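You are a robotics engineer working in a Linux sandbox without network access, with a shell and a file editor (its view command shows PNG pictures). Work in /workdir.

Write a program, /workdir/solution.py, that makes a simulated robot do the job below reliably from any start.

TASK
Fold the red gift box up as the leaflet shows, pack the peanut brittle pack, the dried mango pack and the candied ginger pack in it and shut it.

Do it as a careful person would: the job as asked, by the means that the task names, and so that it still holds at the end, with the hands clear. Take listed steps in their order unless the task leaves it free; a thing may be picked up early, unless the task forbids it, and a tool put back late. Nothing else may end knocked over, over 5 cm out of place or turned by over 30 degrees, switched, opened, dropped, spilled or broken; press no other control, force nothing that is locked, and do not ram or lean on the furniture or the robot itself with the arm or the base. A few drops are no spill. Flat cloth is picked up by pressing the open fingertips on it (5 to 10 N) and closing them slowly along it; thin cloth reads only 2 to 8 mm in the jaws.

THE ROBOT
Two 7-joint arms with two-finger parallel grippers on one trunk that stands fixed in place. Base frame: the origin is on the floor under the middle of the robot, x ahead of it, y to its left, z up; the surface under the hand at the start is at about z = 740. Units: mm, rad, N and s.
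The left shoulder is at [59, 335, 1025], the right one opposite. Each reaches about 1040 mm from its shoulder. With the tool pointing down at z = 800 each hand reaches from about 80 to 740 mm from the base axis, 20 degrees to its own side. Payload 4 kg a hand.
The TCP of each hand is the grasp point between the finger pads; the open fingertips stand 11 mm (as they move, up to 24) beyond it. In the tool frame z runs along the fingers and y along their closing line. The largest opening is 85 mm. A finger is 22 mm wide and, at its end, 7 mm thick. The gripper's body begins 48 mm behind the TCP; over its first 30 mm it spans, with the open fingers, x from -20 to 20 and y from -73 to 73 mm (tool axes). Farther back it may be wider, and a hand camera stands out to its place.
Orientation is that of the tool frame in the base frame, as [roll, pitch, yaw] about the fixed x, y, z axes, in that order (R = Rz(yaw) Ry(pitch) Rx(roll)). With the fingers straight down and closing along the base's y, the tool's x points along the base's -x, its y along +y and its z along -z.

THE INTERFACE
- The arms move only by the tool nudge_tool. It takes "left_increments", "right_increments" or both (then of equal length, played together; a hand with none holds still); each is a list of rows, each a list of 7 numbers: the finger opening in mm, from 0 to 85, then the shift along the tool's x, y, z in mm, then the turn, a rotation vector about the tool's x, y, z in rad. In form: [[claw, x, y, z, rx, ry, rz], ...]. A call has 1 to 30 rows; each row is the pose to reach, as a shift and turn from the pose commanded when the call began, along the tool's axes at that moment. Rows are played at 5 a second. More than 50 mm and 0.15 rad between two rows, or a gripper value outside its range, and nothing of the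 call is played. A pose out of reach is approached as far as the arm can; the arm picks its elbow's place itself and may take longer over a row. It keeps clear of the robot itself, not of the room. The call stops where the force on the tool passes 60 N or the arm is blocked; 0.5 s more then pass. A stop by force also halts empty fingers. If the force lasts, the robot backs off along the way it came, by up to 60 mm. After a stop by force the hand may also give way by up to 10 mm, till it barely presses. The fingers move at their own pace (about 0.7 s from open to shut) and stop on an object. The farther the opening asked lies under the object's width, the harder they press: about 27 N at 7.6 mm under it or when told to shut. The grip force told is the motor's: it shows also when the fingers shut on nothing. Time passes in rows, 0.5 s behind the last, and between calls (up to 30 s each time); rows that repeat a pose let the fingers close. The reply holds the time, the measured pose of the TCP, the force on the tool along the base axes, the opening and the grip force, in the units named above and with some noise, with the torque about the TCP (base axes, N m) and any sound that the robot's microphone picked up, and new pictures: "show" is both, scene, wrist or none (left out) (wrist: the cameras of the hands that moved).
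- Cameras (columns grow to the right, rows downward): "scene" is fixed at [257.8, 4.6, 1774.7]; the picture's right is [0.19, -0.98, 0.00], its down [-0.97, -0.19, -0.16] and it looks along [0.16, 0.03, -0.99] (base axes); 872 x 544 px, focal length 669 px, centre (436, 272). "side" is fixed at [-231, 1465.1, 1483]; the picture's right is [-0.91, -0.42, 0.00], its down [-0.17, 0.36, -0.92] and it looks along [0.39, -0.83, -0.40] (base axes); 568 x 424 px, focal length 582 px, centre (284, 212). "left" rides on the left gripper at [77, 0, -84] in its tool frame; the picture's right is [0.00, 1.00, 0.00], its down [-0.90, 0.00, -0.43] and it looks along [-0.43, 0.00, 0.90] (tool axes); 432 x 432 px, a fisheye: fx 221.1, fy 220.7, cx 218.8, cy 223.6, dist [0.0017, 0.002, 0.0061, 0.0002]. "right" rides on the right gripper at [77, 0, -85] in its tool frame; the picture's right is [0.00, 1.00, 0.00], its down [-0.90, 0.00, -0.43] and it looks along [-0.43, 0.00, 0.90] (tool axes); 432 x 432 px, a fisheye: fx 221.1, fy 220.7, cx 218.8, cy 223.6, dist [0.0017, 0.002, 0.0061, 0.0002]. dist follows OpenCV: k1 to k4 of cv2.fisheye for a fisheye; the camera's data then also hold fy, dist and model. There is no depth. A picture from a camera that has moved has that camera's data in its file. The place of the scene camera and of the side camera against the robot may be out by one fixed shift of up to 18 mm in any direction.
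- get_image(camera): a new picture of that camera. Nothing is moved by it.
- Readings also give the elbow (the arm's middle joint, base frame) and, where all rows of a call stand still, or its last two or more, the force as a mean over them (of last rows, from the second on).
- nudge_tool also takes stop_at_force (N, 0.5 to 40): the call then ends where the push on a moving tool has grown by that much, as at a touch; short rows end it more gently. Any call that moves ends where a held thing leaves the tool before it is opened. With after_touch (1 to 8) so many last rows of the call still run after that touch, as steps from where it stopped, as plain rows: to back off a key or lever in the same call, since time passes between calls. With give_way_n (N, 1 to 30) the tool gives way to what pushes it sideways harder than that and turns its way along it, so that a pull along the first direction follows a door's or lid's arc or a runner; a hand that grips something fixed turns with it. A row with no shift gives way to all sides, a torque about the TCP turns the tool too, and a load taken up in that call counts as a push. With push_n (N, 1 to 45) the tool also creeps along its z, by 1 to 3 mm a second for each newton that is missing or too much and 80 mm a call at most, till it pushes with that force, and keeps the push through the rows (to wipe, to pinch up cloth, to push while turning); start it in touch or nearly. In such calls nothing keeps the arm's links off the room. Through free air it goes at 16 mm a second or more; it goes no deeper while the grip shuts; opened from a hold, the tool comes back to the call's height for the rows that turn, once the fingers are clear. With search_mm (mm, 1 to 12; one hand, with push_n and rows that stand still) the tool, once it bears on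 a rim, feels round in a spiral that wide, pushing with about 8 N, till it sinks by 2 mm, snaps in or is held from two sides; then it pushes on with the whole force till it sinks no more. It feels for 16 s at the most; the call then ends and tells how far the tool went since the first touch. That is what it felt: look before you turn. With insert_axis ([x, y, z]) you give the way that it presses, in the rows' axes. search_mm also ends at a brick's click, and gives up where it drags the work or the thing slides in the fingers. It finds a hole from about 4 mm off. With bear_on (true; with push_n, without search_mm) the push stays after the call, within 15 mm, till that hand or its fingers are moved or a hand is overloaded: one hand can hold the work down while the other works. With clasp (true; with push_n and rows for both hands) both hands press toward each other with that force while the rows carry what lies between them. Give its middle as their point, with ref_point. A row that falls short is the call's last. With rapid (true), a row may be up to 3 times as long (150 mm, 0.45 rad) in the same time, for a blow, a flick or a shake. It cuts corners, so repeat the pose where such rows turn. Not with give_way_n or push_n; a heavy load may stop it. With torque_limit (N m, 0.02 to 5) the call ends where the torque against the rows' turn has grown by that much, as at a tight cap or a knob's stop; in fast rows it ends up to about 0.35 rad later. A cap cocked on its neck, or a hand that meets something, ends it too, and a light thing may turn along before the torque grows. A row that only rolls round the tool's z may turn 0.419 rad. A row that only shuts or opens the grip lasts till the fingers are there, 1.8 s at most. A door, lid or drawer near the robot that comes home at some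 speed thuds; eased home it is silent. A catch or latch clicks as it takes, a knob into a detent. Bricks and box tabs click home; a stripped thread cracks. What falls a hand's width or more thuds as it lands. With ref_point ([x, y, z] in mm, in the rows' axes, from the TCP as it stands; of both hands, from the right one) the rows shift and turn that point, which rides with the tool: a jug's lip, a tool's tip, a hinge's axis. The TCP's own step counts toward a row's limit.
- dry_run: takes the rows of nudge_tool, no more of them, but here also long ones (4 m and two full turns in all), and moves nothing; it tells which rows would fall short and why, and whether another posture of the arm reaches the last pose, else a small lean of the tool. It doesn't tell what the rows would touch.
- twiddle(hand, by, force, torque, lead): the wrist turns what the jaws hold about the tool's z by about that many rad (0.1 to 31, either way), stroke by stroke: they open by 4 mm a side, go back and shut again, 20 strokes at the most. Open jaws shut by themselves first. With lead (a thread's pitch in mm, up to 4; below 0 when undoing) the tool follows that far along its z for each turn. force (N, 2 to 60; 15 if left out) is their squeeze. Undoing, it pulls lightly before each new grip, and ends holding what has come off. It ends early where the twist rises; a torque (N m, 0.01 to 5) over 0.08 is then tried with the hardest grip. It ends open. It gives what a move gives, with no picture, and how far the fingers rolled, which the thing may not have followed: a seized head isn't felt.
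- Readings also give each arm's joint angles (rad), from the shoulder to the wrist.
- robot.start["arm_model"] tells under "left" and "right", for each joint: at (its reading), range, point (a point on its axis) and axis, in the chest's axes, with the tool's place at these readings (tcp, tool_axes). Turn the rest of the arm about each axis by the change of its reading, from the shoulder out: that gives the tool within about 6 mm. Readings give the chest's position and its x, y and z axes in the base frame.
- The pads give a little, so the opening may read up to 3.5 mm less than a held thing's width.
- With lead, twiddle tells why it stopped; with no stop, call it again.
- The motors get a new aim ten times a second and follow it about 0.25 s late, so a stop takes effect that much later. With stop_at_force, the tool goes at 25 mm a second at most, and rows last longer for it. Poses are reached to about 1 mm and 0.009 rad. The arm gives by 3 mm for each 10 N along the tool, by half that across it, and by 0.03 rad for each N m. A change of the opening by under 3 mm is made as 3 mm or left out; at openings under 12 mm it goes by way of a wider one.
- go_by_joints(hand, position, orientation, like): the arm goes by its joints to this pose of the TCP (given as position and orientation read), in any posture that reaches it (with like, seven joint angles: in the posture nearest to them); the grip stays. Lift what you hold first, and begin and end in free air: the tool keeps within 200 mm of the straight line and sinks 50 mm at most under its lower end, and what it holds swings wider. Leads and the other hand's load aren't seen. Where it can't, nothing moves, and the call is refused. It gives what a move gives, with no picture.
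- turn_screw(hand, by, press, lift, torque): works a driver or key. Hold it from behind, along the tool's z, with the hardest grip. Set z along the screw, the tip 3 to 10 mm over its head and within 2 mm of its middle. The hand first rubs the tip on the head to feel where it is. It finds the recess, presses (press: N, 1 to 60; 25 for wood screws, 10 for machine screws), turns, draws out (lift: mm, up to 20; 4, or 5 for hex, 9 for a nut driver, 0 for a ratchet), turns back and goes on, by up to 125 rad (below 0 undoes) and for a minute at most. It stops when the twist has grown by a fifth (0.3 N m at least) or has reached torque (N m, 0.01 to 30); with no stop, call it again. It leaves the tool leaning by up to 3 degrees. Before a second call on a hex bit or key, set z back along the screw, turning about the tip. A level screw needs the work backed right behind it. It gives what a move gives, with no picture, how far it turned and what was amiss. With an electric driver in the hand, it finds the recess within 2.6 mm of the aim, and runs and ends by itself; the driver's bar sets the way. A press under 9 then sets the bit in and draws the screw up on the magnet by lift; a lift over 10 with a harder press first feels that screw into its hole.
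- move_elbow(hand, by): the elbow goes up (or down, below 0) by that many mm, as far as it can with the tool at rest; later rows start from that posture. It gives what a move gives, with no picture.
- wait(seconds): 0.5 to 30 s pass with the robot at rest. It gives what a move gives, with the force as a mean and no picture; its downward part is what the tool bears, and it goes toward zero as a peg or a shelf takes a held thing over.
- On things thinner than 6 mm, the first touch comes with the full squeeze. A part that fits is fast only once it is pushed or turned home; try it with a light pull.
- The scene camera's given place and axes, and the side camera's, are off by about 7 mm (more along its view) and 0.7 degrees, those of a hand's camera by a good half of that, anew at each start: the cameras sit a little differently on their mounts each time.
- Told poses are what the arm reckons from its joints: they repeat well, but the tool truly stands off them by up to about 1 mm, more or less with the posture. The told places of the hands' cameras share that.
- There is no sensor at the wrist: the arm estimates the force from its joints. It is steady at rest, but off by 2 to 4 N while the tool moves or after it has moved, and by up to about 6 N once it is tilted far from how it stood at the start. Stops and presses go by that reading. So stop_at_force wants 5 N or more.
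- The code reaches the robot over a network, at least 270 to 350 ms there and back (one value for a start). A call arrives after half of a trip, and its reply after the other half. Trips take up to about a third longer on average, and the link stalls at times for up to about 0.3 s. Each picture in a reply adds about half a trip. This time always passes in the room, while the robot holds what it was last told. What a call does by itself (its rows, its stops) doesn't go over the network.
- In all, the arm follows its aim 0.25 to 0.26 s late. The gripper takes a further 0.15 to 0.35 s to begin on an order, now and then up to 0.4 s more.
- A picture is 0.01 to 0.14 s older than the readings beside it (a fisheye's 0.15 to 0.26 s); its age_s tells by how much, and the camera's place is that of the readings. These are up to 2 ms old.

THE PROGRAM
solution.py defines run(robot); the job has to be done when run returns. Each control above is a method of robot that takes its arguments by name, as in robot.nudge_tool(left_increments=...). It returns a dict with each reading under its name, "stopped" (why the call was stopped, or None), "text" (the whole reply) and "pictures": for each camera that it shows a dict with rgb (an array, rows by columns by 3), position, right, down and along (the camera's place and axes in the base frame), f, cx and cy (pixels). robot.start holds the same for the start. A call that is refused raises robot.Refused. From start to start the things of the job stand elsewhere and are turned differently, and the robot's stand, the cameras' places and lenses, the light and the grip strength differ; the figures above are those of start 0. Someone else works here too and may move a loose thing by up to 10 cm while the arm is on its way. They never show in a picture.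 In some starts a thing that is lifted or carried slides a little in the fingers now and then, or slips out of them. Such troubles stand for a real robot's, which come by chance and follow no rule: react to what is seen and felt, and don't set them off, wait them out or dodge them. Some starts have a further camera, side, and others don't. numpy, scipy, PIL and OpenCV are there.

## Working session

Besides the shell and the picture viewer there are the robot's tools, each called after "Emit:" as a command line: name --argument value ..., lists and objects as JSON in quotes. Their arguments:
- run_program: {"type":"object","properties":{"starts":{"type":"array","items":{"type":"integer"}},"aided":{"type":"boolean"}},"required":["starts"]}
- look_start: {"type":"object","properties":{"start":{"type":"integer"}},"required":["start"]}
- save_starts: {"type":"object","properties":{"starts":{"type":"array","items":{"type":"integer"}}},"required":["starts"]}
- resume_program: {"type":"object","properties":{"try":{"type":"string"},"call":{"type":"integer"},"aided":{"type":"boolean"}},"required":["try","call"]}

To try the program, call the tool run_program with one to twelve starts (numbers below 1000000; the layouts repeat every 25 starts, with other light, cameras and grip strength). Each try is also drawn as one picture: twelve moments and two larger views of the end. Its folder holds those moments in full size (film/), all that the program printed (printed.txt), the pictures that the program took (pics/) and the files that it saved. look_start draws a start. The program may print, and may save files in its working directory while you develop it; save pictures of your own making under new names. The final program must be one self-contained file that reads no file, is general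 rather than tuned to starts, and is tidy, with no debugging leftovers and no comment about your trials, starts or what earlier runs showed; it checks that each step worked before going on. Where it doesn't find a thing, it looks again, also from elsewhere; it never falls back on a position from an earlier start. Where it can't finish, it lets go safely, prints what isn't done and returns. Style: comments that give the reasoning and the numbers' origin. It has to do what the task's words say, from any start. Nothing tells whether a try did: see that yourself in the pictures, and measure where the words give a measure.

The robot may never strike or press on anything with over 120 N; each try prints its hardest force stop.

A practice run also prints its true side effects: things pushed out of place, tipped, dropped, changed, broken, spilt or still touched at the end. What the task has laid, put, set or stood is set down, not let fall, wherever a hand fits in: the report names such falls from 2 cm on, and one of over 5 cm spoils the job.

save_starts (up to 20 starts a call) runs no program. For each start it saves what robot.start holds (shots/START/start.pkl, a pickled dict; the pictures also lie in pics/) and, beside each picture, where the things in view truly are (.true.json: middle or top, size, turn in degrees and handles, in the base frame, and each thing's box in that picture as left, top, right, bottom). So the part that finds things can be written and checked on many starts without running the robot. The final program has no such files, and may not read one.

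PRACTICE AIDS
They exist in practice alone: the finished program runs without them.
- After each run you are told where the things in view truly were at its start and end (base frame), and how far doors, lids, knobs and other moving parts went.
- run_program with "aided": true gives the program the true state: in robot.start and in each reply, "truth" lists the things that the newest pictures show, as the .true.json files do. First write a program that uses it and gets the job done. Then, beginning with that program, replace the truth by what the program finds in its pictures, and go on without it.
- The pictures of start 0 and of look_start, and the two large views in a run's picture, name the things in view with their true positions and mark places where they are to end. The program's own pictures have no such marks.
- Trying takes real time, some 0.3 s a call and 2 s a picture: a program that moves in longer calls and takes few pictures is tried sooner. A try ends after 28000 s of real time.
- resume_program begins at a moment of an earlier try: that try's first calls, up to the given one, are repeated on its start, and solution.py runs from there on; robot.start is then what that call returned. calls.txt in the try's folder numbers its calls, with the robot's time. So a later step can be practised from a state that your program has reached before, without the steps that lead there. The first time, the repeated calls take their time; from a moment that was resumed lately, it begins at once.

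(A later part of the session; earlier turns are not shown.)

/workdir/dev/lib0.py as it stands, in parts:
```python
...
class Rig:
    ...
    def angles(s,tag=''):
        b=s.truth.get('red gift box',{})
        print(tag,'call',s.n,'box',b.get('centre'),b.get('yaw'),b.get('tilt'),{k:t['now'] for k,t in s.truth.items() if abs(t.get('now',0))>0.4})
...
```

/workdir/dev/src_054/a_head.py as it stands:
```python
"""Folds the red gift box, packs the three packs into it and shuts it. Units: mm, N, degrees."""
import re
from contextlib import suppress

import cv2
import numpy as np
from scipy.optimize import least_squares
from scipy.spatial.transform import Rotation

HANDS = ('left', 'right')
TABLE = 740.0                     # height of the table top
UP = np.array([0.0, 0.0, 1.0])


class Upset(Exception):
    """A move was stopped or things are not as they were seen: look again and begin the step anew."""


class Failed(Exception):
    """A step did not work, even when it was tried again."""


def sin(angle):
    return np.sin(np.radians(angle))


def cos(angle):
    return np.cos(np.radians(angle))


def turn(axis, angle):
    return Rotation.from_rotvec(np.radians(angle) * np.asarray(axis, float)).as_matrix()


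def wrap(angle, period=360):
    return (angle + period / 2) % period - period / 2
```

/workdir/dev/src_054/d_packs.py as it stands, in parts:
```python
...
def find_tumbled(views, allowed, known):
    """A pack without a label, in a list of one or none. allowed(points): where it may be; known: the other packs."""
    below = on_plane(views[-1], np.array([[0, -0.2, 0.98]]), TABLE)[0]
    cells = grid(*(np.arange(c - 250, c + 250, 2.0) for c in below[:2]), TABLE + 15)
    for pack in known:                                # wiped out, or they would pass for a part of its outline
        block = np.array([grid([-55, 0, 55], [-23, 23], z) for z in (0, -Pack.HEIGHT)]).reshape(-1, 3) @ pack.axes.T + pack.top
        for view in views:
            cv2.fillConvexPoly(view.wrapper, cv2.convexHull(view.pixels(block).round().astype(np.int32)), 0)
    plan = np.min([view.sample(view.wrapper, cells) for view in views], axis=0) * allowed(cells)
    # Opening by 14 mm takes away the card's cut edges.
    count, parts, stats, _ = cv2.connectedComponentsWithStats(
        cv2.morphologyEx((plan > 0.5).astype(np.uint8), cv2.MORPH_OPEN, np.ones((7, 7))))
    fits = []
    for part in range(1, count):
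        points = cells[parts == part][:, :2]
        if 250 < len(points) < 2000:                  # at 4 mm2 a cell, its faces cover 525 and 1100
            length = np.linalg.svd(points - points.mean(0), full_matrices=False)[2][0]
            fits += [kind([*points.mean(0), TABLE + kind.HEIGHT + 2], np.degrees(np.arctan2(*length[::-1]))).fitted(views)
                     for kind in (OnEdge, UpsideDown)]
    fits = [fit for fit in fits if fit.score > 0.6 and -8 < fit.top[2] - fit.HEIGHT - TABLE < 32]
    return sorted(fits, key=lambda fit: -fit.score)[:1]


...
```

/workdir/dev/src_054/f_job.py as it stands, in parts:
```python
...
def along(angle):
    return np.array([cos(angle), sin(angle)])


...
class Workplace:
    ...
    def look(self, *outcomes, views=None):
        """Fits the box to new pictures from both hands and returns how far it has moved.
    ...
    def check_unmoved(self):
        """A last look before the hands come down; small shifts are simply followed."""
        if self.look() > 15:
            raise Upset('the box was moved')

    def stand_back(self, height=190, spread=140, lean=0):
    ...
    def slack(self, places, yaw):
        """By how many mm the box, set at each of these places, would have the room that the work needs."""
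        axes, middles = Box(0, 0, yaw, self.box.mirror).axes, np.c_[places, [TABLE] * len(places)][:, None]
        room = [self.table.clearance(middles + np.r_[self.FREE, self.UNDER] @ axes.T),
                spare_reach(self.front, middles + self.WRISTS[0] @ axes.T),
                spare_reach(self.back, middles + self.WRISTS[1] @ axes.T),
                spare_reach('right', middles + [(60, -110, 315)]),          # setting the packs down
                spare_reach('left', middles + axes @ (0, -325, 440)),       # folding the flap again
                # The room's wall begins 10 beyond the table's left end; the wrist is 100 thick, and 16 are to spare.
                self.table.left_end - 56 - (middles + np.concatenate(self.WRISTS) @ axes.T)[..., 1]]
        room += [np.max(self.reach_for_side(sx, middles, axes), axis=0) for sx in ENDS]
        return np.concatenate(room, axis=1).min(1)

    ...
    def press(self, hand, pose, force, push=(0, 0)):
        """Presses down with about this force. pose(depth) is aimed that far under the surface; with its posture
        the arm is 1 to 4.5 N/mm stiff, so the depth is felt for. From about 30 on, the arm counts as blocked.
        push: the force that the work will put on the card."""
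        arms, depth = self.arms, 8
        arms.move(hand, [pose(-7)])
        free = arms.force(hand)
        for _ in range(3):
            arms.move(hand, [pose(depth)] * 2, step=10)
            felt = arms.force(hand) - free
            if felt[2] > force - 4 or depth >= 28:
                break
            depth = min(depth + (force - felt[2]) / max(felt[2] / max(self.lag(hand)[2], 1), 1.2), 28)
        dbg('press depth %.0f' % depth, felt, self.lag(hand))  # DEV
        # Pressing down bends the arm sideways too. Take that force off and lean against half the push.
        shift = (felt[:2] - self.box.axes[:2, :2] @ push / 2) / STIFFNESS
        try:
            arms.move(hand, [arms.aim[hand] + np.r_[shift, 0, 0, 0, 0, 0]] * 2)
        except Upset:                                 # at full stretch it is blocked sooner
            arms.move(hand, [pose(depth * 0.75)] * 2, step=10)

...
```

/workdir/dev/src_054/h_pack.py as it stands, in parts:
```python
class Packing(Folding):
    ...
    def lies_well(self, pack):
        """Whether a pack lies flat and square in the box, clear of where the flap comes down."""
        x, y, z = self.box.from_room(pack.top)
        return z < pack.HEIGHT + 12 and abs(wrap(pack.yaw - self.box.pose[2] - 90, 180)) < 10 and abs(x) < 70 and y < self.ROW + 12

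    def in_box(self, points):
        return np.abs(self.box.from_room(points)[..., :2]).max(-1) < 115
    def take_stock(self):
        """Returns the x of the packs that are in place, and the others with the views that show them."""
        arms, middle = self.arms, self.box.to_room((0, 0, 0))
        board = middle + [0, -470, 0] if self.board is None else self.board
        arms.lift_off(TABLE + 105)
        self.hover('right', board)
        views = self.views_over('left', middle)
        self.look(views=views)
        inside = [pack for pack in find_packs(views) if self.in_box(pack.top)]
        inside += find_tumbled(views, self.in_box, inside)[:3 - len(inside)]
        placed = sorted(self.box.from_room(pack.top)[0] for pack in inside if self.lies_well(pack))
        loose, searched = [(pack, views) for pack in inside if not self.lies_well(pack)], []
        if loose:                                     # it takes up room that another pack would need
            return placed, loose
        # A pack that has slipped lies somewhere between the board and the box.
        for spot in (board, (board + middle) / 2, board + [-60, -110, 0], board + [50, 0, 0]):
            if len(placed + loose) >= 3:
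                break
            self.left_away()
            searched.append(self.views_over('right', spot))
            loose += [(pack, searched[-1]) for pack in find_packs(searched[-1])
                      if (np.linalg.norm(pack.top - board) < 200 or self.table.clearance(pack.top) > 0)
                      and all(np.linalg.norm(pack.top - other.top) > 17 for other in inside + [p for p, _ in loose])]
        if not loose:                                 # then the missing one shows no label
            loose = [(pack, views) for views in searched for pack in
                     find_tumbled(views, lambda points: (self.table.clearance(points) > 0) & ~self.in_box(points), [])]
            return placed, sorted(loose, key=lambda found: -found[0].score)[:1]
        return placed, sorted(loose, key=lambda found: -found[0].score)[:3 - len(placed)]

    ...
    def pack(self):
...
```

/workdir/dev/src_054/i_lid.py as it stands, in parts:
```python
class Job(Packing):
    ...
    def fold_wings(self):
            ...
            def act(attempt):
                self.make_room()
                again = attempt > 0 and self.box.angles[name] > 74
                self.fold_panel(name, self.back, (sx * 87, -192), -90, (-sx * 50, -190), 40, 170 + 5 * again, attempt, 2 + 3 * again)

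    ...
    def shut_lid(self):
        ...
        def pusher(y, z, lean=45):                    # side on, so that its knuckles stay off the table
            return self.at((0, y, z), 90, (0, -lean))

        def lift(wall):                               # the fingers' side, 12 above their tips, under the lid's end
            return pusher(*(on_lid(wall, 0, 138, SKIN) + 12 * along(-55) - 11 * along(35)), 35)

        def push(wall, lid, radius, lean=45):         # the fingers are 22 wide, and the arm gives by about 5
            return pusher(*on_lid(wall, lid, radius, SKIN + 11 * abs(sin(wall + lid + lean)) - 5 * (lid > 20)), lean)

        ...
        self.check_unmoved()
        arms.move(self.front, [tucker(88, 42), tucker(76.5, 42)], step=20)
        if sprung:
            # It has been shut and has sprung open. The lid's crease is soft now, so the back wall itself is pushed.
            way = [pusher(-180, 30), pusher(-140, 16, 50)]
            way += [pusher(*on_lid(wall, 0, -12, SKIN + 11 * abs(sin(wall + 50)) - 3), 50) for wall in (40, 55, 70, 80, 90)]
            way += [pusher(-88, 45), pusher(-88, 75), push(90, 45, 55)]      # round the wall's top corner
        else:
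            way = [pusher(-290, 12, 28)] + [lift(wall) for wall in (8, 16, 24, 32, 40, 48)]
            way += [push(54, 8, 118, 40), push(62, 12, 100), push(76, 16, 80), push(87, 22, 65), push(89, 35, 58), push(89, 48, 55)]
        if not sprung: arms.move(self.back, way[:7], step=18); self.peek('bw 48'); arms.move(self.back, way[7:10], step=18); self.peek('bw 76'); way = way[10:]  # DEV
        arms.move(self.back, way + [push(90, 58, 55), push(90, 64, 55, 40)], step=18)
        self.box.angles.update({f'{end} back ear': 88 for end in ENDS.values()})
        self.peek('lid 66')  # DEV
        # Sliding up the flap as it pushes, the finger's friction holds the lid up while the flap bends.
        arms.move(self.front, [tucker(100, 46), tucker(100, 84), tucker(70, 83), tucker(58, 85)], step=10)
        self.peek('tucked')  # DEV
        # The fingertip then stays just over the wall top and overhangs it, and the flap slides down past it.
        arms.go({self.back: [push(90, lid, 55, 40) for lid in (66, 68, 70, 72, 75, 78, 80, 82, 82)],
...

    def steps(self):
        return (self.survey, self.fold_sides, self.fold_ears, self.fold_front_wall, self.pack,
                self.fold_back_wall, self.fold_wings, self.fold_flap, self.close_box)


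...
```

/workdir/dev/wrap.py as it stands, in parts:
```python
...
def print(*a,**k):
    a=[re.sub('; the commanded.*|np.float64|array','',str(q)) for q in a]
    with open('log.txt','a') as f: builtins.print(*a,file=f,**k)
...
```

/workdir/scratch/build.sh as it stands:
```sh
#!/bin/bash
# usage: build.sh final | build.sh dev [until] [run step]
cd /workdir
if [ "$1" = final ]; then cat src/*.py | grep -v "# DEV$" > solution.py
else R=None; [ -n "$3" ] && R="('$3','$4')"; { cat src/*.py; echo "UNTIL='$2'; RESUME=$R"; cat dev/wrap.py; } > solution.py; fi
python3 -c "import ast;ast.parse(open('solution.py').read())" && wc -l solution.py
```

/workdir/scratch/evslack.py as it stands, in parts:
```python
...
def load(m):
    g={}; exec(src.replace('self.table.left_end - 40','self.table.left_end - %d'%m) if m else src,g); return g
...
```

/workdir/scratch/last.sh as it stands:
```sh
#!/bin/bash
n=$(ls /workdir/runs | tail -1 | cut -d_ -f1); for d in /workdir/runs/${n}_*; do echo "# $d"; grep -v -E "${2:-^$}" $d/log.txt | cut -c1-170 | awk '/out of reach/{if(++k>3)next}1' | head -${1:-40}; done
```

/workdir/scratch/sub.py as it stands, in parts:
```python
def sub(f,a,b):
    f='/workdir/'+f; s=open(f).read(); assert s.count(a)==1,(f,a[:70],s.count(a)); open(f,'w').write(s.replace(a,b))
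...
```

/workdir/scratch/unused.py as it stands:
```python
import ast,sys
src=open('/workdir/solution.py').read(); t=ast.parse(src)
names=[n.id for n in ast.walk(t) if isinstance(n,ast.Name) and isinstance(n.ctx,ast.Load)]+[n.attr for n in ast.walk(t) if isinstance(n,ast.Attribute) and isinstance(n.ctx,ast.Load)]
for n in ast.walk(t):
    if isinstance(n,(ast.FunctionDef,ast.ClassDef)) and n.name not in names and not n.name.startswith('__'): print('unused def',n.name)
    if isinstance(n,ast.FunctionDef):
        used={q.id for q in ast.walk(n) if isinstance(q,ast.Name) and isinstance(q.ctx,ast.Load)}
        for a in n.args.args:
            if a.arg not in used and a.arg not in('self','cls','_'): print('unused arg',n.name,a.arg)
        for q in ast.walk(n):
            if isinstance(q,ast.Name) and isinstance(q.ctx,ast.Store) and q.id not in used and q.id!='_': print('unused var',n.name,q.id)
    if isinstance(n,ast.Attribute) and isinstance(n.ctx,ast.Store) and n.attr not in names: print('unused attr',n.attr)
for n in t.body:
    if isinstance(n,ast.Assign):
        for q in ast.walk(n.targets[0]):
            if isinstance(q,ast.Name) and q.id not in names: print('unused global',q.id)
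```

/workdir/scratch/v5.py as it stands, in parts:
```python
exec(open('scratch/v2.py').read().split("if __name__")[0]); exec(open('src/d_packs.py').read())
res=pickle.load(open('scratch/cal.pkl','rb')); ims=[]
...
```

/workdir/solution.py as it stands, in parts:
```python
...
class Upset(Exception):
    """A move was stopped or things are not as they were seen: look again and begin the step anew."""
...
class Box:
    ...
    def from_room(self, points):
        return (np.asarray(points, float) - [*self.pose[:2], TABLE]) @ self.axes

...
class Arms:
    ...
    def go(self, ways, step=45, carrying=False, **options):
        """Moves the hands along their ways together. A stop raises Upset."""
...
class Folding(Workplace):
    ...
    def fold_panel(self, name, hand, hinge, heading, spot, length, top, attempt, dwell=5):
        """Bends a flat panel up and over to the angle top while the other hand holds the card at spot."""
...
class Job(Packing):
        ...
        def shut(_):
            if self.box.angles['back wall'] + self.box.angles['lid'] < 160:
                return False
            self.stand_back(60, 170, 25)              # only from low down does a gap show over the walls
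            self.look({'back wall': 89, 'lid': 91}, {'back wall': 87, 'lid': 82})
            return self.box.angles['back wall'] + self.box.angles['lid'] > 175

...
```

```bash
cd /workdir; PYTHONPATH=scratch python3 - <<'E'
from sub import *
sub('src/f_job.py','''        """A last look before the hands come down; small shifts are simply followed."""
        if self.look() > 15:
            raise Upset('the box was moved')
''','''        """A last look before the hands come down. From so close the fit is up to 5 off, so a shift that
        small counts only by a third; a somewhat larger one is followed."""
        known = self.box.pose
        shift = self.look()
        if shift > 15:
            raise Upset('the box was moved')
        if shift < 6:
            self.box.pose = (2 * known + self.box.pose) / 3
''')
sub('src/f_job.py','''        arms, depth = self.arms, 8
''','''        arms, depth = self.arms, min(force / 2.4, 8)
''')
sub('src/d_packs.py','''    count, parts, stats, _ = cv2.connectedComponentsWithStats(
        cv2.morphologyEx((plan > 0.5).astype(np.uint8), cv2.MORPH_OPEN, np.ones((7, 7))))
''','''    count, parts = cv2.connectedComponents(cv2.morphologyEx((plan > 0.5).astype(np.uint8), cv2.MORPH_OPEN, np.ones((7, 7))))
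''')
E
cat > dev/exp3.py <<'E'

def experiment(job):
    """the first attempt at the lid is made without the guiding finger"""
    arms=job.arms; go=arms.go; state={'n':0,'off':False}; shut=job.shut_lid; pk=job.peek
    def go2(ways,**k):
        if state['off']: ways={h:w for h,w in ways.items() if h!=job.front}
        return go(ways,**k)
    def peek2(tag,hand=None):
        if tag=='lid 66' and state['n']==1: state['off']=True
        pk(tag,hand)
    def shut2():
        state['n']+=1
        try: shut()
        finally: state['off']=False
    arms.go=go2; job.peek=peek2; job.shut_lid=shut2
    return 'close_box'
E
scratch/build.sh dev none 054 close_box; cat dev/exp3.py >> solution.py; grep -h -E "slipped|held thing|packing" runs/05[03]*/log.txt | cut -c1-160
```

```text
1548 solution.py
  STOP c151 roll_inner_wall 30 (left hand): the held thing left the tool
  STOP c189 roll_inner_wall 30 (left hand): the held thing left the tool
  STOP c154 roll_inner_wall 30 (left hand): the held thing left the tool
  STOP c154 roll_inner_wall 30 (right hand): the held thing left the tool
  STOP c214 carry 4 (right hand): the held thing left the tool
packing: stopped in row 4 (right hand): the held thing left the tool
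  STOP c260 carry 6 (right hand): the held thing left the tool
packing: stopped in row 6 (right hand): the held thing left the tool
```

Emit:
resume_program --try "054_start105" --call 438 --aided true

```text
start 105: the program ran to its end; ended at 826 s after 0 calls; force stops 0; side effects: none; picture: runs/055_start105/film.png
truly, at the start (base frame, mm): red gift box middle [461.0, 304.0, 741.0], turned 179.0 degrees; peanut brittle pack middle [481.0, -107.0, 758.0], turned -159.0 degrees; red gift box inside top [461.0, 303.0, 743.0], turned 179.0 degrees; dried mango pack middle [508.0, -180.0, 758.0], turned -159.0 degrees; candied ginger pack middle [536.0, -253.0, 758.0], turned -159.0 degrees; red gift box back wall middle [459.0, 206.0, 741.0], turned to -0.0 degrees (shut 90.0, open 0.0); red gift box left back ear middle [575.0, 205.0, 741.0], turned to 0.0 degrees (shut 90.0, open 0.0); red gift box lid middle [458.0, 113.0, 741.0], turned to -0.0 degrees (shut 90.0, open 0.0); red gift box left lid wing middle [563.0, 109.0, 741.0], turned to 0.0 degrees (shut 90.0, open 0.0); red gift box left side middle [576.0, 303.0, 741.0], turned to 0.0 degrees (shut 90.0, open 0.0); gift box leaflet middle [749.0, 218.0, 873.0], turned -79.0 degrees; red gift box right back ear middle [344.0, 208.0, 741.0], turned to 0.0 degrees (shut 90.0, open 0.0); red gift box right lid wing middle [352.0, 112.0, 741.0], turned to 0.0 degrees (shut 90.0, open 0.0); red gift box lid flap middle [456.0, 25.0, 741.0], turned to 0.0 degrees (shut 90.0, open 0.0); red gift box right side middle [345.0, 306.0, 741.0], turned to 0.0 degrees (shut 90.0, open 0.0); red gift box front wall middle [462.0, 403.0, 741.0], turned to -0.0 degrees (shut 90.0, open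 0.0)
truly, at the end (base frame, mm): red gift box middle [429.0, 287.0, 741.0], turned 176.0 degrees; peanut brittle pack middle [479.0, 274.0, 753.0], turned -95.0 degrees; red gift box inside top [429.0, 286.0, 743.0], turned 176.0 degrees; dried mango pack middle [436.0, 282.0, 753.0], turned -95.0 degrees; candied ginger pack middle [373.0, 284.0, 753.0], turned -93.0 degrees; red gift box right lid wing middle [329.0, 111.0, 795.0], turned to 93.4 degrees (shut 90.0, open 0.0); red gift box lid flap middle [410.0, 37.0, 816.0], turned to 74.8 degrees (shut 90.0, open 0.0); red gift box wall top middle [435.0, 358.0, 790.0], turned to 82.8 degrees (shut 90.0, open 0.0); red gift box lid middle [415.0, 102.0, 777.0], turned to -1.8 degrees (shut 90.0, open 0.0); red gift box right front ear middle [372.0, 363.0, 766.0], turned to 89.6 degrees (shut 90.0, open 0.0); red gift box front wall middle [435.0, 361.0, 766.0], turned to 89.4 degrees (shut 90.0, open 0.0); red gift box inner wall middle [434.0, 354.0, 767.0], turned to 96.3 degrees (shut 90.0, open 0.0); red gift box right back ear middle [358.0, 218.0, 766.0], turned to 82.5 degrees (shut 90.0, open 0.0); red gift box left lid wing middle [502.0, 98.0, 795.0], turned to 89.2 degrees (shut 90.0, open 0.0); red gift box back wall middle [422.0, 191.0, 749.0], turned to 18.5 degrees (shut 90.0, open 0.0); red gift box left front ear middle [497.0, 353.0, 766.0], turned to 89.6 degrees (shut 90.0, open 0.0)
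truly, parts that move: red gift box back wall turns from 90 (shut) to 0 (open) degrees: -0 at the start, -0.9 to 83.1 on the way, 18.5 at the end; red gift box left back ear turns from 90 (shut) to 0 (open) degrees: 0 at the start, -75.4 to 146.8 on the way, 82.6 at the end; red gift box lid turns from 90 (shut) to 0 (open) degrees: -0 at the start, -3 to 8.8 on the way, -1.8 at the end; red gift box left lid wing turns from 90 (shut) to 0 (open) degrees: 0 at the start, 0 to 163.2 on the way, 89.2 at the end; red gift box left side turns from 90 (shut) to 0 (open) degrees: 0 at the start, 0 to 159.9 on the way, 88.8 at the end; red gift box right back ear turns from 90 (shut) to 0 (open) degrees: 0 at the start, -73.8 to 149.2 on the way, 82.5 at the end; red gift box right lid wing turns from 90 (shut) to 0 (open) degrees: 0 at the start, 0 to 163.4 on the way, 93.4 at the end; red gift box lid flap turns from 90 (shut) to 0 (open) degrees: 0 at the start, -4.4 to 129.3 on the way, 74.8 at the end
```

```bash
cd /workdir; cat runs/055_start105/printed.txt | tail; cat runs/055_start105/log.txt; ls runs/055_start105; tail -5 runs/054_start105/calls.txt | cut -c1-200; sed -n 436,441p runs/054_start105/calls.txt | cut -c1-160
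```

```text
Traceback (most recent call last):
  File "solution.py", line 1540, in run
    checkpoint(job,f.__name__)
    ~~~~~~~~~~^^^^^^^^^^^^^^^^
  File "solution.py", line 1519, in checkpoint
    pickle.dump(dict(n=spy.n,st=st,box=job.box and (job.box.pose,job.box.mirror,job.box.angles),table=job.table and job.table.__dict__,aim=job.arms.aim,mounts=job.arms.mounts),open('ck_%s.pkl'%name,'wb'))
    ~~~~~~~~~~~^^^^^^^^^^^^^^^^^^^^^^^^^^^^^^^^^^^^^^^^^^^^^^^^^^^^^^^^^^^^^^^^^^^^^^^^^^^^^^^^^^^^^^^^^^^^^^^^^^^^^^^^^^^^^^^^^^^^^^^^^^^^^^^^^^^^^^^^^^^^^^^^^^^^^^^^^^^^^^^^^^^^^^^^^^^^^^^^^^^^^^^^^^^^^
AttributeError: Can't get local object 'experiment.<locals>.peek2'

end c438 t825 elbow (0, '') end 791.0
calls.txt
ck_close_box.pkl
data.pkl
film
film.png
log.txt
pics
printed.txt
solution.py
468 876.9 s get_image
469 877.4 s get_image
470 880.9 s nudge_tool
471 881.3 s get_image
472 881.8 s get_image
436 824.4 s nudge_tool
437 824.7 s get_image
438 825.2 s get_image
439 829.8 s nudge_tool
440 830.3 s get_image
441 830.8 s get_image
```

```bash
cd /workdir; sed -i 's/^    arms.go=go2; job.peek=peek2; job.shut_lid=shut2/    arms.go=go2; job.peek=peek2; job.shut_lid=shut2; globals()["checkpoint"]=lambda *a:None/' dev/exp3.py; scratch/build.sh dev none 054 close_box; cat dev/exp3.py >> solution.py
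```

```text
1548 solution.py
```

Emit:
resume_program --try "054_start105" --call 438 --aided true

```text
start 105: the program ran to its end; ended at 922 s after 57 calls; force stops 0; side effects: none; picture: runs/056_start105/film.png
truly, at the start (base frame, mm): red gift box middle [461.0, 304.0, 741.0], turned 179.0 degrees; peanut brittle pack middle [481.0, -107.0, 758.0], turned -159.0 degrees; red gift box inside top [461.0, 303.0, 743.0], turned 179.0 degrees; dried mango pack middle [508.0, -180.0, 758.0], turned -159.0 degrees; candied ginger pack middle [536.0, -253.0, 758.0], turned -159.0 degrees; red gift box back wall middle [459.0, 206.0, 741.0], turned to -0.0 degrees (shut 90.0, open 0.0); red gift box left back ear middle [575.0, 205.0, 741.0], turned to 0.0 degrees (shut 90.0, open 0.0); red gift box lid middle [458.0, 113.0, 741.0], turned to -0.0 degrees (shut 90.0, open 0.0); red gift box left lid wing middle [563.0, 109.0, 741.0], turned to 0.0 degrees (shut 90.0, open 0.0); red gift box left side middle [576.0, 303.0, 741.0], turned to 0.0 degrees (shut 90.0, open 0.0); gift box leaflet middle [749.0, 218.0, 873.0], turned -79.0 degrees; red gift box right back ear middle [344.0, 208.0, 741.0], turned to 0.0 degrees (shut 90.0, open 0.0); red gift box right lid wing middle [352.0, 112.0, 741.0], turned to 0.0 degrees (shut 90.0, open 0.0); red gift box lid flap middle [456.0, 25.0, 741.0], turned to 0.0 degrees (shut 90.0, open 0.0); red gift box right side middle [345.0, 306.0, 741.0], turned to 0.0 degrees (shut 90.0, open 0.0); red gift box front wall middle [462.0, 403.0, 741.0], turned to -0.0 degrees (shut 90.0, open 0.0)
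truly, at the end (base frame, mm): red gift box middle [428.0, 284.0, 741.0], turned 175.0 degrees; peanut brittle pack middle [478.0, 273.0, 753.0], turned -96.0 degrees; dried mango pack middle [435.0, 280.0, 753.0], turned -95.0 degrees; candied ginger pack middle [371.0, 283.0, 753.0], turned -93.0 degrees; red gift box wall top middle [434.0, 355.0, 790.0], turned to 82.2 degrees (shut 90.0, open 0.0); red gift box front wall middle [434.0, 358.0, 766.0], turned to 89.4 degrees (shut 90.0, open 0.0); red gift box inner wall middle [433.0, 351.0, 767.0], turned to 96.8 degrees (shut 90.0, open 0.0); red gift box lid flap middle [433.0, 347.0, 775.0], turned to 88.8 degrees (shut 90.0, open 0.0); red gift box right back ear middle [358.0, 219.0, 766.0], turned to 89.4 degrees (shut 90.0, open 0.0); red gift box back wall middle [422.0, 209.0, 766.0], turned to 87.2 degrees (shut 90.0, open 0.0); red gift box right side middle [336.0, 292.0, 766.0], turned to 89.5 degrees (shut 90.0, open 0.0); red gift box right lid wing middle [342.0, 288.0, 774.0], turned to 93.3 degrees (shut 90.0, open 0.0); red gift box left back ear middle [487.0, 208.0, 766.0], turned to 89.4 degrees (shut 90.0, open 0.0); red gift box lid middle [427.0, 277.0, 792.0], turned to 90.5 degrees (shut 90.0, open 0.0); red gift box left lid wing middle [514.0, 274.0, 774.0], turned to 89.2 degrees (shut 90.0, open 0.0); red gift box left side middle [519.0, 277.0, 766.0], turned to 89.5 degrees (shut 90.0, open 0.0)
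truly, parts that move: red gift box back wall turns from 90 (shut) to 0 (open) degrees: -0 at the start, -0 to 91 on the way, 87.2 at the end; red gift box left back ear turns from 90 (shut) to 0 (open) degrees: 0 at the start, 0 to 98.7 on the way, 89.4 at the end; red gift box lid turns from 90 (shut) to 0 (open) degrees: -0 at the start, -1.8 to 92.2 on the way, 90.5 at the end; red gift box left lid wing turns from 90 (shut) to 0 (open) degrees: 0 at the start, 0 to 89.2 on the way, 89.2 at the end; red gift box left side turns from 90 (shut) to 0 (open) degrees: 0 at the start, 0 to 89.5 on the way, 89.5 at the end; red gift box right back ear turns from 90 (shut) to 0 (open) degrees: 0 at the start, 0 to 100.3 on the way, 89.4 at the end; red gift box right lid wing turns from 90 (shut) to 0 (open) degrees: 0 at the start, 0 to 93.4 on the way, 93.3 at the end; red gift box lid flap turns from 90 (shut) to 0 (open) degrees: 0 at the start, 0 to 101.1 on the way, 88.8 at the end
```

```bash
cd /workdir; scratch/last.sh 70
```

```text
# /workdir/runs/056_start105
  . bw 48 c445 e [ 0.9 -0.3  0.1] tilt 0 ('F', [-1, -2, 0], [0, 1, 0]) ('F', [2, 0, -1], [0, -1, 1]) fl=75 L=2
  . bw 76 c448 e [ 0.9 -0.3  0. ] tilt 0 ('F', [-1, -2, 0], [0, 1, 0]) ('F', [0, -1, -1], [0, -1, 1]) L=7 bw=82 Nbe=89
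  . lid 66 c451 e [ 0.9 -0.  -0.2] tilt 0 ('F', [-2, 0, 0], [0, 1, 0]) ('F', [0, -3, 0], [0, -1, 1]) L=67 bw=90 Fbe=90
  . tucked c453 e [ 0.9 -0.  -0.2] tilt 0 ('F', [-2, 0, 0], [0, 1, 0]) ('F', [0, -3, 0], [0, -1, 1]) 
  . lowered c456 e [1.1 1.6 0.2] tilt 0 ('F', [0, 2, -4], [0, 2, -1]) ('F', [-3, -9, 12], [0, -1, 10]) L=73
  . entered c458 e [1.1 1.6 0.2] tilt 0 ('F', [0, 2, -4], [0, 2, -1]) ('F', [-3, -9, 12], [0, -1, 10]) 
  . home c461 e [ 4.2 16.1  1.9] tilt 0 ('F', [-1, 13, -12], [0, 15, -10]) ('F', [-2, -22, 34], [8, -5, 27]) L=76 fl=77 Fbe=99 Nbe=100
 c467 t870 cost0.01 mv2 e0.8,-0.2,-0.1 bw=49/49 L=43/43 Fbe=88/86
  . lid 66 c474 e [ 0.9 -0.6  0. ] tilt 0 ('F', [-1, -1, 0], [0, 0, 0]) ('F', [0, 0, 1], [0, -1, 2]) L=68 fl=76 Nbe=90 Fbe=90
  . tucked c477 e [ 0.9 -0.6  0. ] tilt 0 ('F', [1, 1, 0], [0, 1, 0]) ('F', [0, -3, 2], [0, -2, 2]) fl=99 bw=89
  . lowered c480 e [ 0.9 -0.6  0. ] tilt 0 ('F', [1, 2, -2], [0, 2, 0]) ('F', [-2, -5, 9], [0, -1, 7]) L=78 bw=90
  . entered c483 e [ 0.9 -0.6  0. ] tilt 0 ('F', [-2, -1, 2], [0, 1, 0]) ('F', [0, 1, 2], [0, -1, 2]) fl=94 L=86
  . home c486 e [ 0.8 -0.5  0. ] tilt 0 ('F', [-2, -1, 1], [0, 1, 1]) ('F', [-1, -2, 8], [-1, 1, 7]) L=92 fl=88 Ns=90
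 c492 t916 cost0.01 mv1 e-0.1,-0.1,0.0 bw=87/87 L=89/90 fl=89/89 Nbe=88/89
 c495 t921 cost0.00 mv3 e2.3,0.3,-0.0 
DONE
end c495 t921 elbow (444.9, 'go2') end 791.0
```

```bash
cd /workdir; cat runs/04[3-9]*/log.txt runs/05*/log.txt | grep -E "^[a-z].*: " | sed -E 's/[0-9]+/N/g' | cut -c1-120 | sort | uniq -c | sort -rn | head -30; ls -d runs/04[3-9]* runs/05* | wc -l; scratch/build.sh final; python3 scratch/unused.py; awk 'length>130{print FILENAME": "FNR": "length}' solution.py; python3 -m pyflakes solution.py 2>&1 | head
```

```text
      9 packing: stopped in row N (right hand): the held thing left the tool
      7 packing: the pack is not in the fingers
      5 locking the front wall: stopped in row N (left hand): the arm was blocked
      5 folding the near wing: the box was moved
      5 folding the flap again: the way is out of reach
      4 shutting the lid: stopped in row N (right hand): the arm was blocked
      3 folding the near side: the edge slid off the pad
      2 shutting the lid: stopped in row N (right hand): the force on the tool passed its limit at N N (the readings are from af
      2 shutting the lid: stopped in row N (left hand): the arm was blocked
      2 packing: the pack is not where it was seen
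      1 shutting the lid: the way is out of reach
      1 setting a pack down: stopped in row N (right hand): the force on the tool changed by as much as was asked
      1 raising the back wall: the way is out of reach
      1 raising the back wall: stopped in row N (left hand): the arm was blocked (hand on the other arm)
      1 raising the back wall: stopped in row N (left hand): the arm was blocked
      1 packing: the way is out of reach
      1 packing: stopped in row N (right hand): the force on the tool changed by as much as was asked
      1 folding the back wall: the flap is not in the fingers
54
1421 solution.py
unused def run
solution.py: 1080: 131
solution.py: 1319: 133
solution.py: 1372: 132
python3.13: No module named pyflakes
```

```bash
cd /workdir; grep -c -E "box was moved|not in the fingers|not where it was|arm was blocked|slid off" runs/04[3-9]*/log.txt runs/05*/log.txt | grep -v ":0"; grep -E -B1 -A2 "not where it was|pack is not in the fingers" runs/04[7-9]*/log.txt runs/05*/log.txt | cut -c1-170 | head -40; sed -n '1080p;1319p;1372p' solution.py
```

```text
runs/043_start11/log.txt:10
runs/044_start17/log.txt:1
runs/047_start21/log.txt:1
runs/047_start4/log.txt:2
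runs/047_start41/log.txt:2
runs/048_start5/log.txt:8
runs/051_start52/log.txt:5
runs/053_start71/log.txt:7
runs/053_start98/log.txt:6
runs/054_start116/log.txt:1
runs/054_start118/log.txt:1
runs/048_start5/log.txt-{'left': ([352.2, 579.1, 929.3,   0.1,   0.1,   0.1,  60. ]), 'right': ([470.8, -11.4, 845.1,  45.6,  -8.3,  -8.2,  60. ])}
runs/048_start5/log.txt:packing: the pack is not in the fingers
runs/048_start5/log.txt:packing: the pack is not in the fingers
runs/048_start5/log.txt:packing: the pack is not in the fingers
runs/048_start5/log.txt:packing: the pack is not where it was seen
runs/048_start5/log.txt:packing: the pack is not in the fingers
runs/048_start5/log.txt:packing: the pack is not in the fingers
runs/048_start5/log.txt:packing: the pack is not in the fingers
runs/048_start5/log.txt:packing: the pack is not in the fingers
runs/048_start5/log.txt-FAILED Failed('packing')
runs/048_start5/log.txt-end c614 t1169 elbow (482.0, 'put_down') end 788.0
--
runs/054_start118/log.txt- c187 t369 cost0.00 mv7 e-0.5,0.4,0.3 fw=90/89 wt=83/93 iw=97/86 Ffe=90/90 Nfe=90/90
runs/054_start118/log.txt:packing: the pack is not where it was seen
runs/054_start118/log.txt-placed [-55.9   9.9  52.1]
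runs/054_start118/log.txt- c296 t608 cost0.02 mv1 e-1.8,0.3,0.5 fl=28/25
        return z < pack.HEIGHT + 12 and abs(wrap(pack.yaw - self.box.pose[2] - 90, 180)) < 10 and abs(x) < 70 and y < self.ROW + 12
                self.fold_panel(name, self.back, (sx * 87, -192), -90, (-sx * 50, -190), 40, 170 + 5 * again, attempt, 2 + 3 * again)
            way += [push(54, 8, 118, 40), push(62, 12, 100), push(76, 16, 80), push(87, 22, 65), push(89, 35, 58), push(89, 48, 55)]
```

```bash
cd /workdir; ls shots | wc -l; python3 - <<'E'
import pickle,glob,numpy as np
L=[];R=[];Q=[]
for f in glob.glob('shots/*/start.pkl'):
    s=pickle.load(open(f,'rb')); L.append(s['left_position']); R.append(s['right_position'])
L=np.array(L);R=np.array(R)
print(L.min(0),L.max(0),R.min(0),R.max(0))
E
for d in runs/04[3-7]* runs/05[034]*; do [ -f $d/joints.txt ] && head -1 $d/joints.txt | sed -E "s/\], \[-?[0-9]\.[^]]*\], \[[^]]*\]//g" | cut -c1-80; done | sort | uniq | head -50; grep -l Refused runs/*/log.txt runs/*/printed.txt
```

```text
30
[426.2  22.5 973.1] [ 562.5  415.7 1079.3] [ 373.8 -418.1  972.6] [ 546.4  -39.  1077. ]
1 lift_off ('l', [376, -2, 1070) ('r', [487, -396, 1070)
1 lift_off ('l', [376, -4, 1070) ('r', [438, -449, 1070)
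1 lift_off ('l', [376, 1, 1070) ('r', [531, -532, 1070)
1 lift_off ('l', [426, 173, 1070) ('r', [496, -222, 1070)
1 lift_off ('l', [434, 154, 1070) ('r', [468, -279, 1071)
1 lift_off ('l', [435, 152, 1070) ('r', [516, -289, 1070)
1 lift_off ('l', [452, 83, 1071) ('r', [467, -278, 1079)
1 lift_off ('l', [454, 73, 1070) ('r', [535, -507, 1071)
1 lift_off ('l', [454, 73, 1070) ('r', [558, -416, 1070)
1 lift_off ('l', [455, 297, 1070) ('r', [443, -124, 1070)
1 lift_off ('l', [456, 60, 1070) ('r', [465, -421, 1070)
1 lift_off ('l', [472, 269, 1070) ('r', [498, -219, 1071)
1 lift_off ('l', [481, 378, 1070) ('r', [450, -94, 1070)
1 lift_off ('l', [487, 240, 1070) ('r', [506, -199, 1071)
1 lift_off ('l', [490, 390, 1071) ('r', [374, -39, 1070)
1 lift_off ('l', [499, 215, 1071) ('r', [489, -237, 1070)
1 lift_off ('l', [500, 210, 1070) ('r', [433, -156, 1070)
1 lift_off ('l', [501, 377, 1071) ('r', [532, -110, 1070)
1 lift_off ('l', [505, 201, 1071) ('r', [439, -135, 1070)
1 lift_off ('l', [508, 192, 1070) ('r', [457, -295, 1070)
1 lift_off ('l', [513, 178, 1070) ('r', [461, -289, 1070)
1 lift_off ('l', [516, 170, 1070) ('r', [537, -324, 1070)
1 lift_off ('l', [526, 136, 1070) ('r', [481, -252, 1070)
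1 lift_off ('l', [530, 119, 1070) ('r', [466, -279, 1070)
1 lift_off ('l', [534, 100, 1070) ('r', [522, -371, 1071)
1 lift_off ('l', [536, 96, 1070) ('r', [509, -365, 1071)
1 lift_off ('l', [537, 87, 1070) ('r', [474, -409, 1070)
1 lift_off ('l', [549, 376, 1071) ('r', [530, -118, 1070)
1 lift_off ('l', [550, 303, 1070) ('r', [508, -194, 1070)
1 lift_off ('l', [566, 268, 1071) ('r', [509, -189, 1070)
256 hover ('l', [332, 276, 954) ('r', [259, -248, 930)
256 take_stock ('l', [332, 276, 954) ('r', [261, -248, 930)
runs/012_start28/printed.txt
runs/012_start53/printed.txt
runs/031_start0/printed.txt
runs/031_start21/printed.txt
```

```bash
cd /workdir; PYTHONPATH=scratch python3 - <<'E'
from sub import *
sub('src/a_head.py','''"""Folds the red gift box, packs the three packs into it and shuts it. Units: mm, N, degrees."""
''','''"""Folds the red gift box, packs the three packs into it and shuts it. Units: mm, N, degrees.

The box is a model of hinged panels whose outline is fitted to the hand cameras' pictures. That gives
its place and the angle of every crease, so each fold is aimed by a look, checked by another, and
done again if it has not taken. One hand pins the card while the other folds it.
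"""
''')
sub('src/a_head.py','''TABLE = 740.0                     # height of the table top
''','''TABLE = 740.0                     # height of the table top, as given with the robot
''')
sub('src/h_pack.py','''        """Whether a pack lies flat and square in the box, clear of where the flap comes down."""
        x, y, z = self.box.from_room(pack.top)
        return z < pack.HEIGHT + 12 and abs(wrap(pack.yaw - self.box.pose[2] - 90, 180)) < 10 and abs(x) < 70 and y < self.ROW + 12
''','''        """Whether a pack lies flat and square in the box, clear of where the flap comes down."""
        x, y, z = self.box.from_room(pack.top)
        askew = abs(wrap(pack.yaw - self.box.pose[2] - 90, 180))
        return z < pack.HEIGHT + 12 and askew < 10 and abs(x) < 70 and y < self.ROW + 12
''')
sub('src/h_pack.py','''        board = middle + [0, -470, 0] if self.board is None else self.board
''','''        # If the survey showed no packs, the search begins in the middle of the right hand's part of the table.
        board = middle + [0, -470, 0] if self.board is None else self.board
''')
sub('src/i_lid.py','''                self.fold_panel(name, self.back, (sx * 87, -192), -90, (-sx * 50, -190), 40, 170 + 5 * again, attempt, 2 + 3 * again)
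''','''                top, dwell = (175, 5) if attempt and self.box.angles[name] > 74 else (170, 2)     # nearly there: a bit more
                self.fold_panel(name, self.back, (sx * 87, -192), -90, (-sx * 50, -190), 40, top, attempt, dwell)
''')
sub('src/i_lid.py','''                again = attempt > 0 and self.box.angles[name] > 74
''','')
sub('src/i_lid.py','''            way = [pusher(-290, 12, 28)] + [lift(wall) for wall in (8, 16, 24, 32, 40, 48)]
            way += [push(54, 8, 118, 40), push(62, 12, 100), push(76, 16, 80), push(87, 22, 65), push(89, 35, 58), push(89, 48, 55)]
''','''            # Lifted by its end, the lid takes the wall along. Once that is upright, the finger slides down and bends the lid.
            way = [pusher(-290, 12, 28)] + [lift(wall) for wall in (8, 16, 24, 32, 40, 48)] + [push(54, 8, 118, 40)]
            way += [push(62, 12, 100), push(76, 16, 80), push(87, 22, 65), push(89, 35, 58), push(89, 48, 55)]
''')
sub('src/i_lid.py','''    def steps(self):
        return (''','''    def steps(self):
        """The leaflet's order. The packs go in once the tray is locked, before the lid's part closes over them."""
        return (''')
sub('src/f_job.py','# folding the flap again','# tipping the flap over')
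E
scratch/build.sh final; awk 'length>130{print FILENAME": "FNR": "length}' solution.py; grep -n -i -E "start [0-9]|trial|\brun[s ]|earlier|debug|DEV|peek|dbg|test" solution.py
```

```text
1430 solution.py
530:        passes through straight, it flips and a joint runs to its end. Unwinding on the spot cures both."""
```

```bash
cd /workdir; cat scratch/mock.py | head -80; cp -r src dev/src_057a
```

```text
"""kinematic stand-in: catches Python errors and row-limit violations"""
import sys,os,pickle,numpy as np
os.makedirs('/tmp/mock_start2',exist_ok=True); os.chdir('/tmp/mock_start2')
for f in ('log.txt','dbg.txt'):
    if os.path.exists(f): os.remove(f)
G={}; exec(compile(open('/workdir/solution.py').read().replace("RESUME=(","RESUME=None and ("),'solution.py','exec'),G); Rot=G['Rotation']
S=int(sys.argv[1]) if len(sys.argv)>1 else 2
D=pickle.load(open(f'/workdir/runs/031_start{S}/data.pkl','rb')); pics=[d for d in D if d['cam']!='scene']
class R:
    class Refused(Exception): pass
    def __init__(s):
        s.p={'left':np.array([480,250,1020.]),'right':np.array([520,-140,1020.])}; s.R={h:G['attitude'](180,(0,0)) for h in s.p}; s.w={h:85 for h in s.p}; s.t=0; s.k=0; s.start=s.reply(); s.worst={}
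    def reply(s,**k):
        r=dict(stopped=None,text='heard: click, click',clock=s.t,**k)
        for h in s.p: r.update({h+'_position':s.p[h].tolist(),h+'_orientation':Rot.from_matrix(s.R[h]).as_euler('xyz').tolist(),h+'_opening':42 if s.w[h]==39 else max(s.w[h],3),h+'_contact_force':[0,0,0],h+'_grasp_force':10,h+'_joint angles':[0,.3,(s.k%7==0)*2.5,2,0,1,0],h+'_elbow':[0,0,0]})
        return r
    def nudge_tool(s,**k):
        n=[len(k[h+'_increments']) for h in s.p if h+'_increments' in k]; assert len(set(n))==1 and 1<=n[0]<=30,n
        for h in s.p:
            last=np.zeros(7); rows=k.get(h+'_increments')
            if not rows: continue
            for r in map(np.array,rows):
                assert 0<=r[0]<=85 and np.linalg.norm(r[1:4]-last[1:4])<=50 and (Rot.from_rotvec(last[4:]).inv()*Rot.from_rotvec(r[4:])).magnitude()<=0.15,(r,last); last=r
                w=s.p[h]+s.R[h]@r[1:4]-309*(s.R[h]@Rot.from_rotvec(r[4:]).as_matrix())[:,2]; sp=G['spare_reach'](h,w)
                if sp<0:
                    f=sys._getframe(); st=[]
                    while f: st.append(f.f_code.co_name); f=f.f_back
                    key=(h,*[x for x in st if x not in("nudge_tool","g","go","move","step","act")][:3],tuple((w/100).round().astype(int).tolist())); s.worst[key]=min(s.worst.get(key,0),round(sp))
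            s.p[h]=s.p[h]+s.R[h]@last[1:4]; s.R[h]=s.R[h]@Rot.from_rotvec(last[4:]).as_matrix(); s.w[h]=last[0]
        s.t+=n[0]/5+0.9; return s.reply()
    def go_by_joints(s,hand,position,orientation,like): s.p[hand]=np.array(position); s.R[hand]=Rot.from_euler('xyz',orientation).as_matrix(); s.t+=6; return s.reply()
    def move_elbow(s,hand,by): s.t+=2; return s.reply()
    def wait(s,seconds): s.t+=seconds; return s.reply()
    def get_image(s,camera): s.k+=1; s.t+=0.5; return s.reply(pictures={camera:pics[min(s.k-1,8)]['pic']})
def look(s,*o,views=None):
    if o: s.box.angles.update(o[0])
    return 0
G['_look']=look; G['Workplace'].lag=lambda s,h:np.array([0,0,9.])
if '_slide' not in G: G['Workplace'].look=look
W=G['Packing']; real=G['find_packs']; state=dict(done=0,k=0); over=W.views_over; carry=W.carry
def views_over(s,h,spot): state['job']=s; state['h']=h; return over(s,h,spot)
def carry2(s,*a): carry(s,*a); state['done']+=1
def find(views):
    if 'job' not in state: return real(views)
    j=state['job']; P=G['Pack']; T=[t for t in pics[8]['truth'] if 'pack' in t['name']]
    out=[P(j.box.to_room((x,-4,23)),j.box.pose[2]+90) for x in ([],[46],[46,-14],[49,7,-53])[state['done']]] if state['h']=='left' else [P(np.add(t['centre'],[0,0,10]),t['yaw']) for t in T[state['done']:]]
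    for p in out: p.score=0.9
    G['Pack'].fitted=lambda s,v:(setattr(s,'score',0.9),s)[1]
    return out
G['find_tumbled']=lambda *a:[]; W.views_over=views_over; W.carry=carry2; G['find_packs']=find
r=R(); G['run'](r)
if os.path.exists('log.txt'): print(''.join(l for l in open('log.txt') if not l.startswith((' c','slid','  TEXT','  .'))))
print('t',r.t,r.worst)
```

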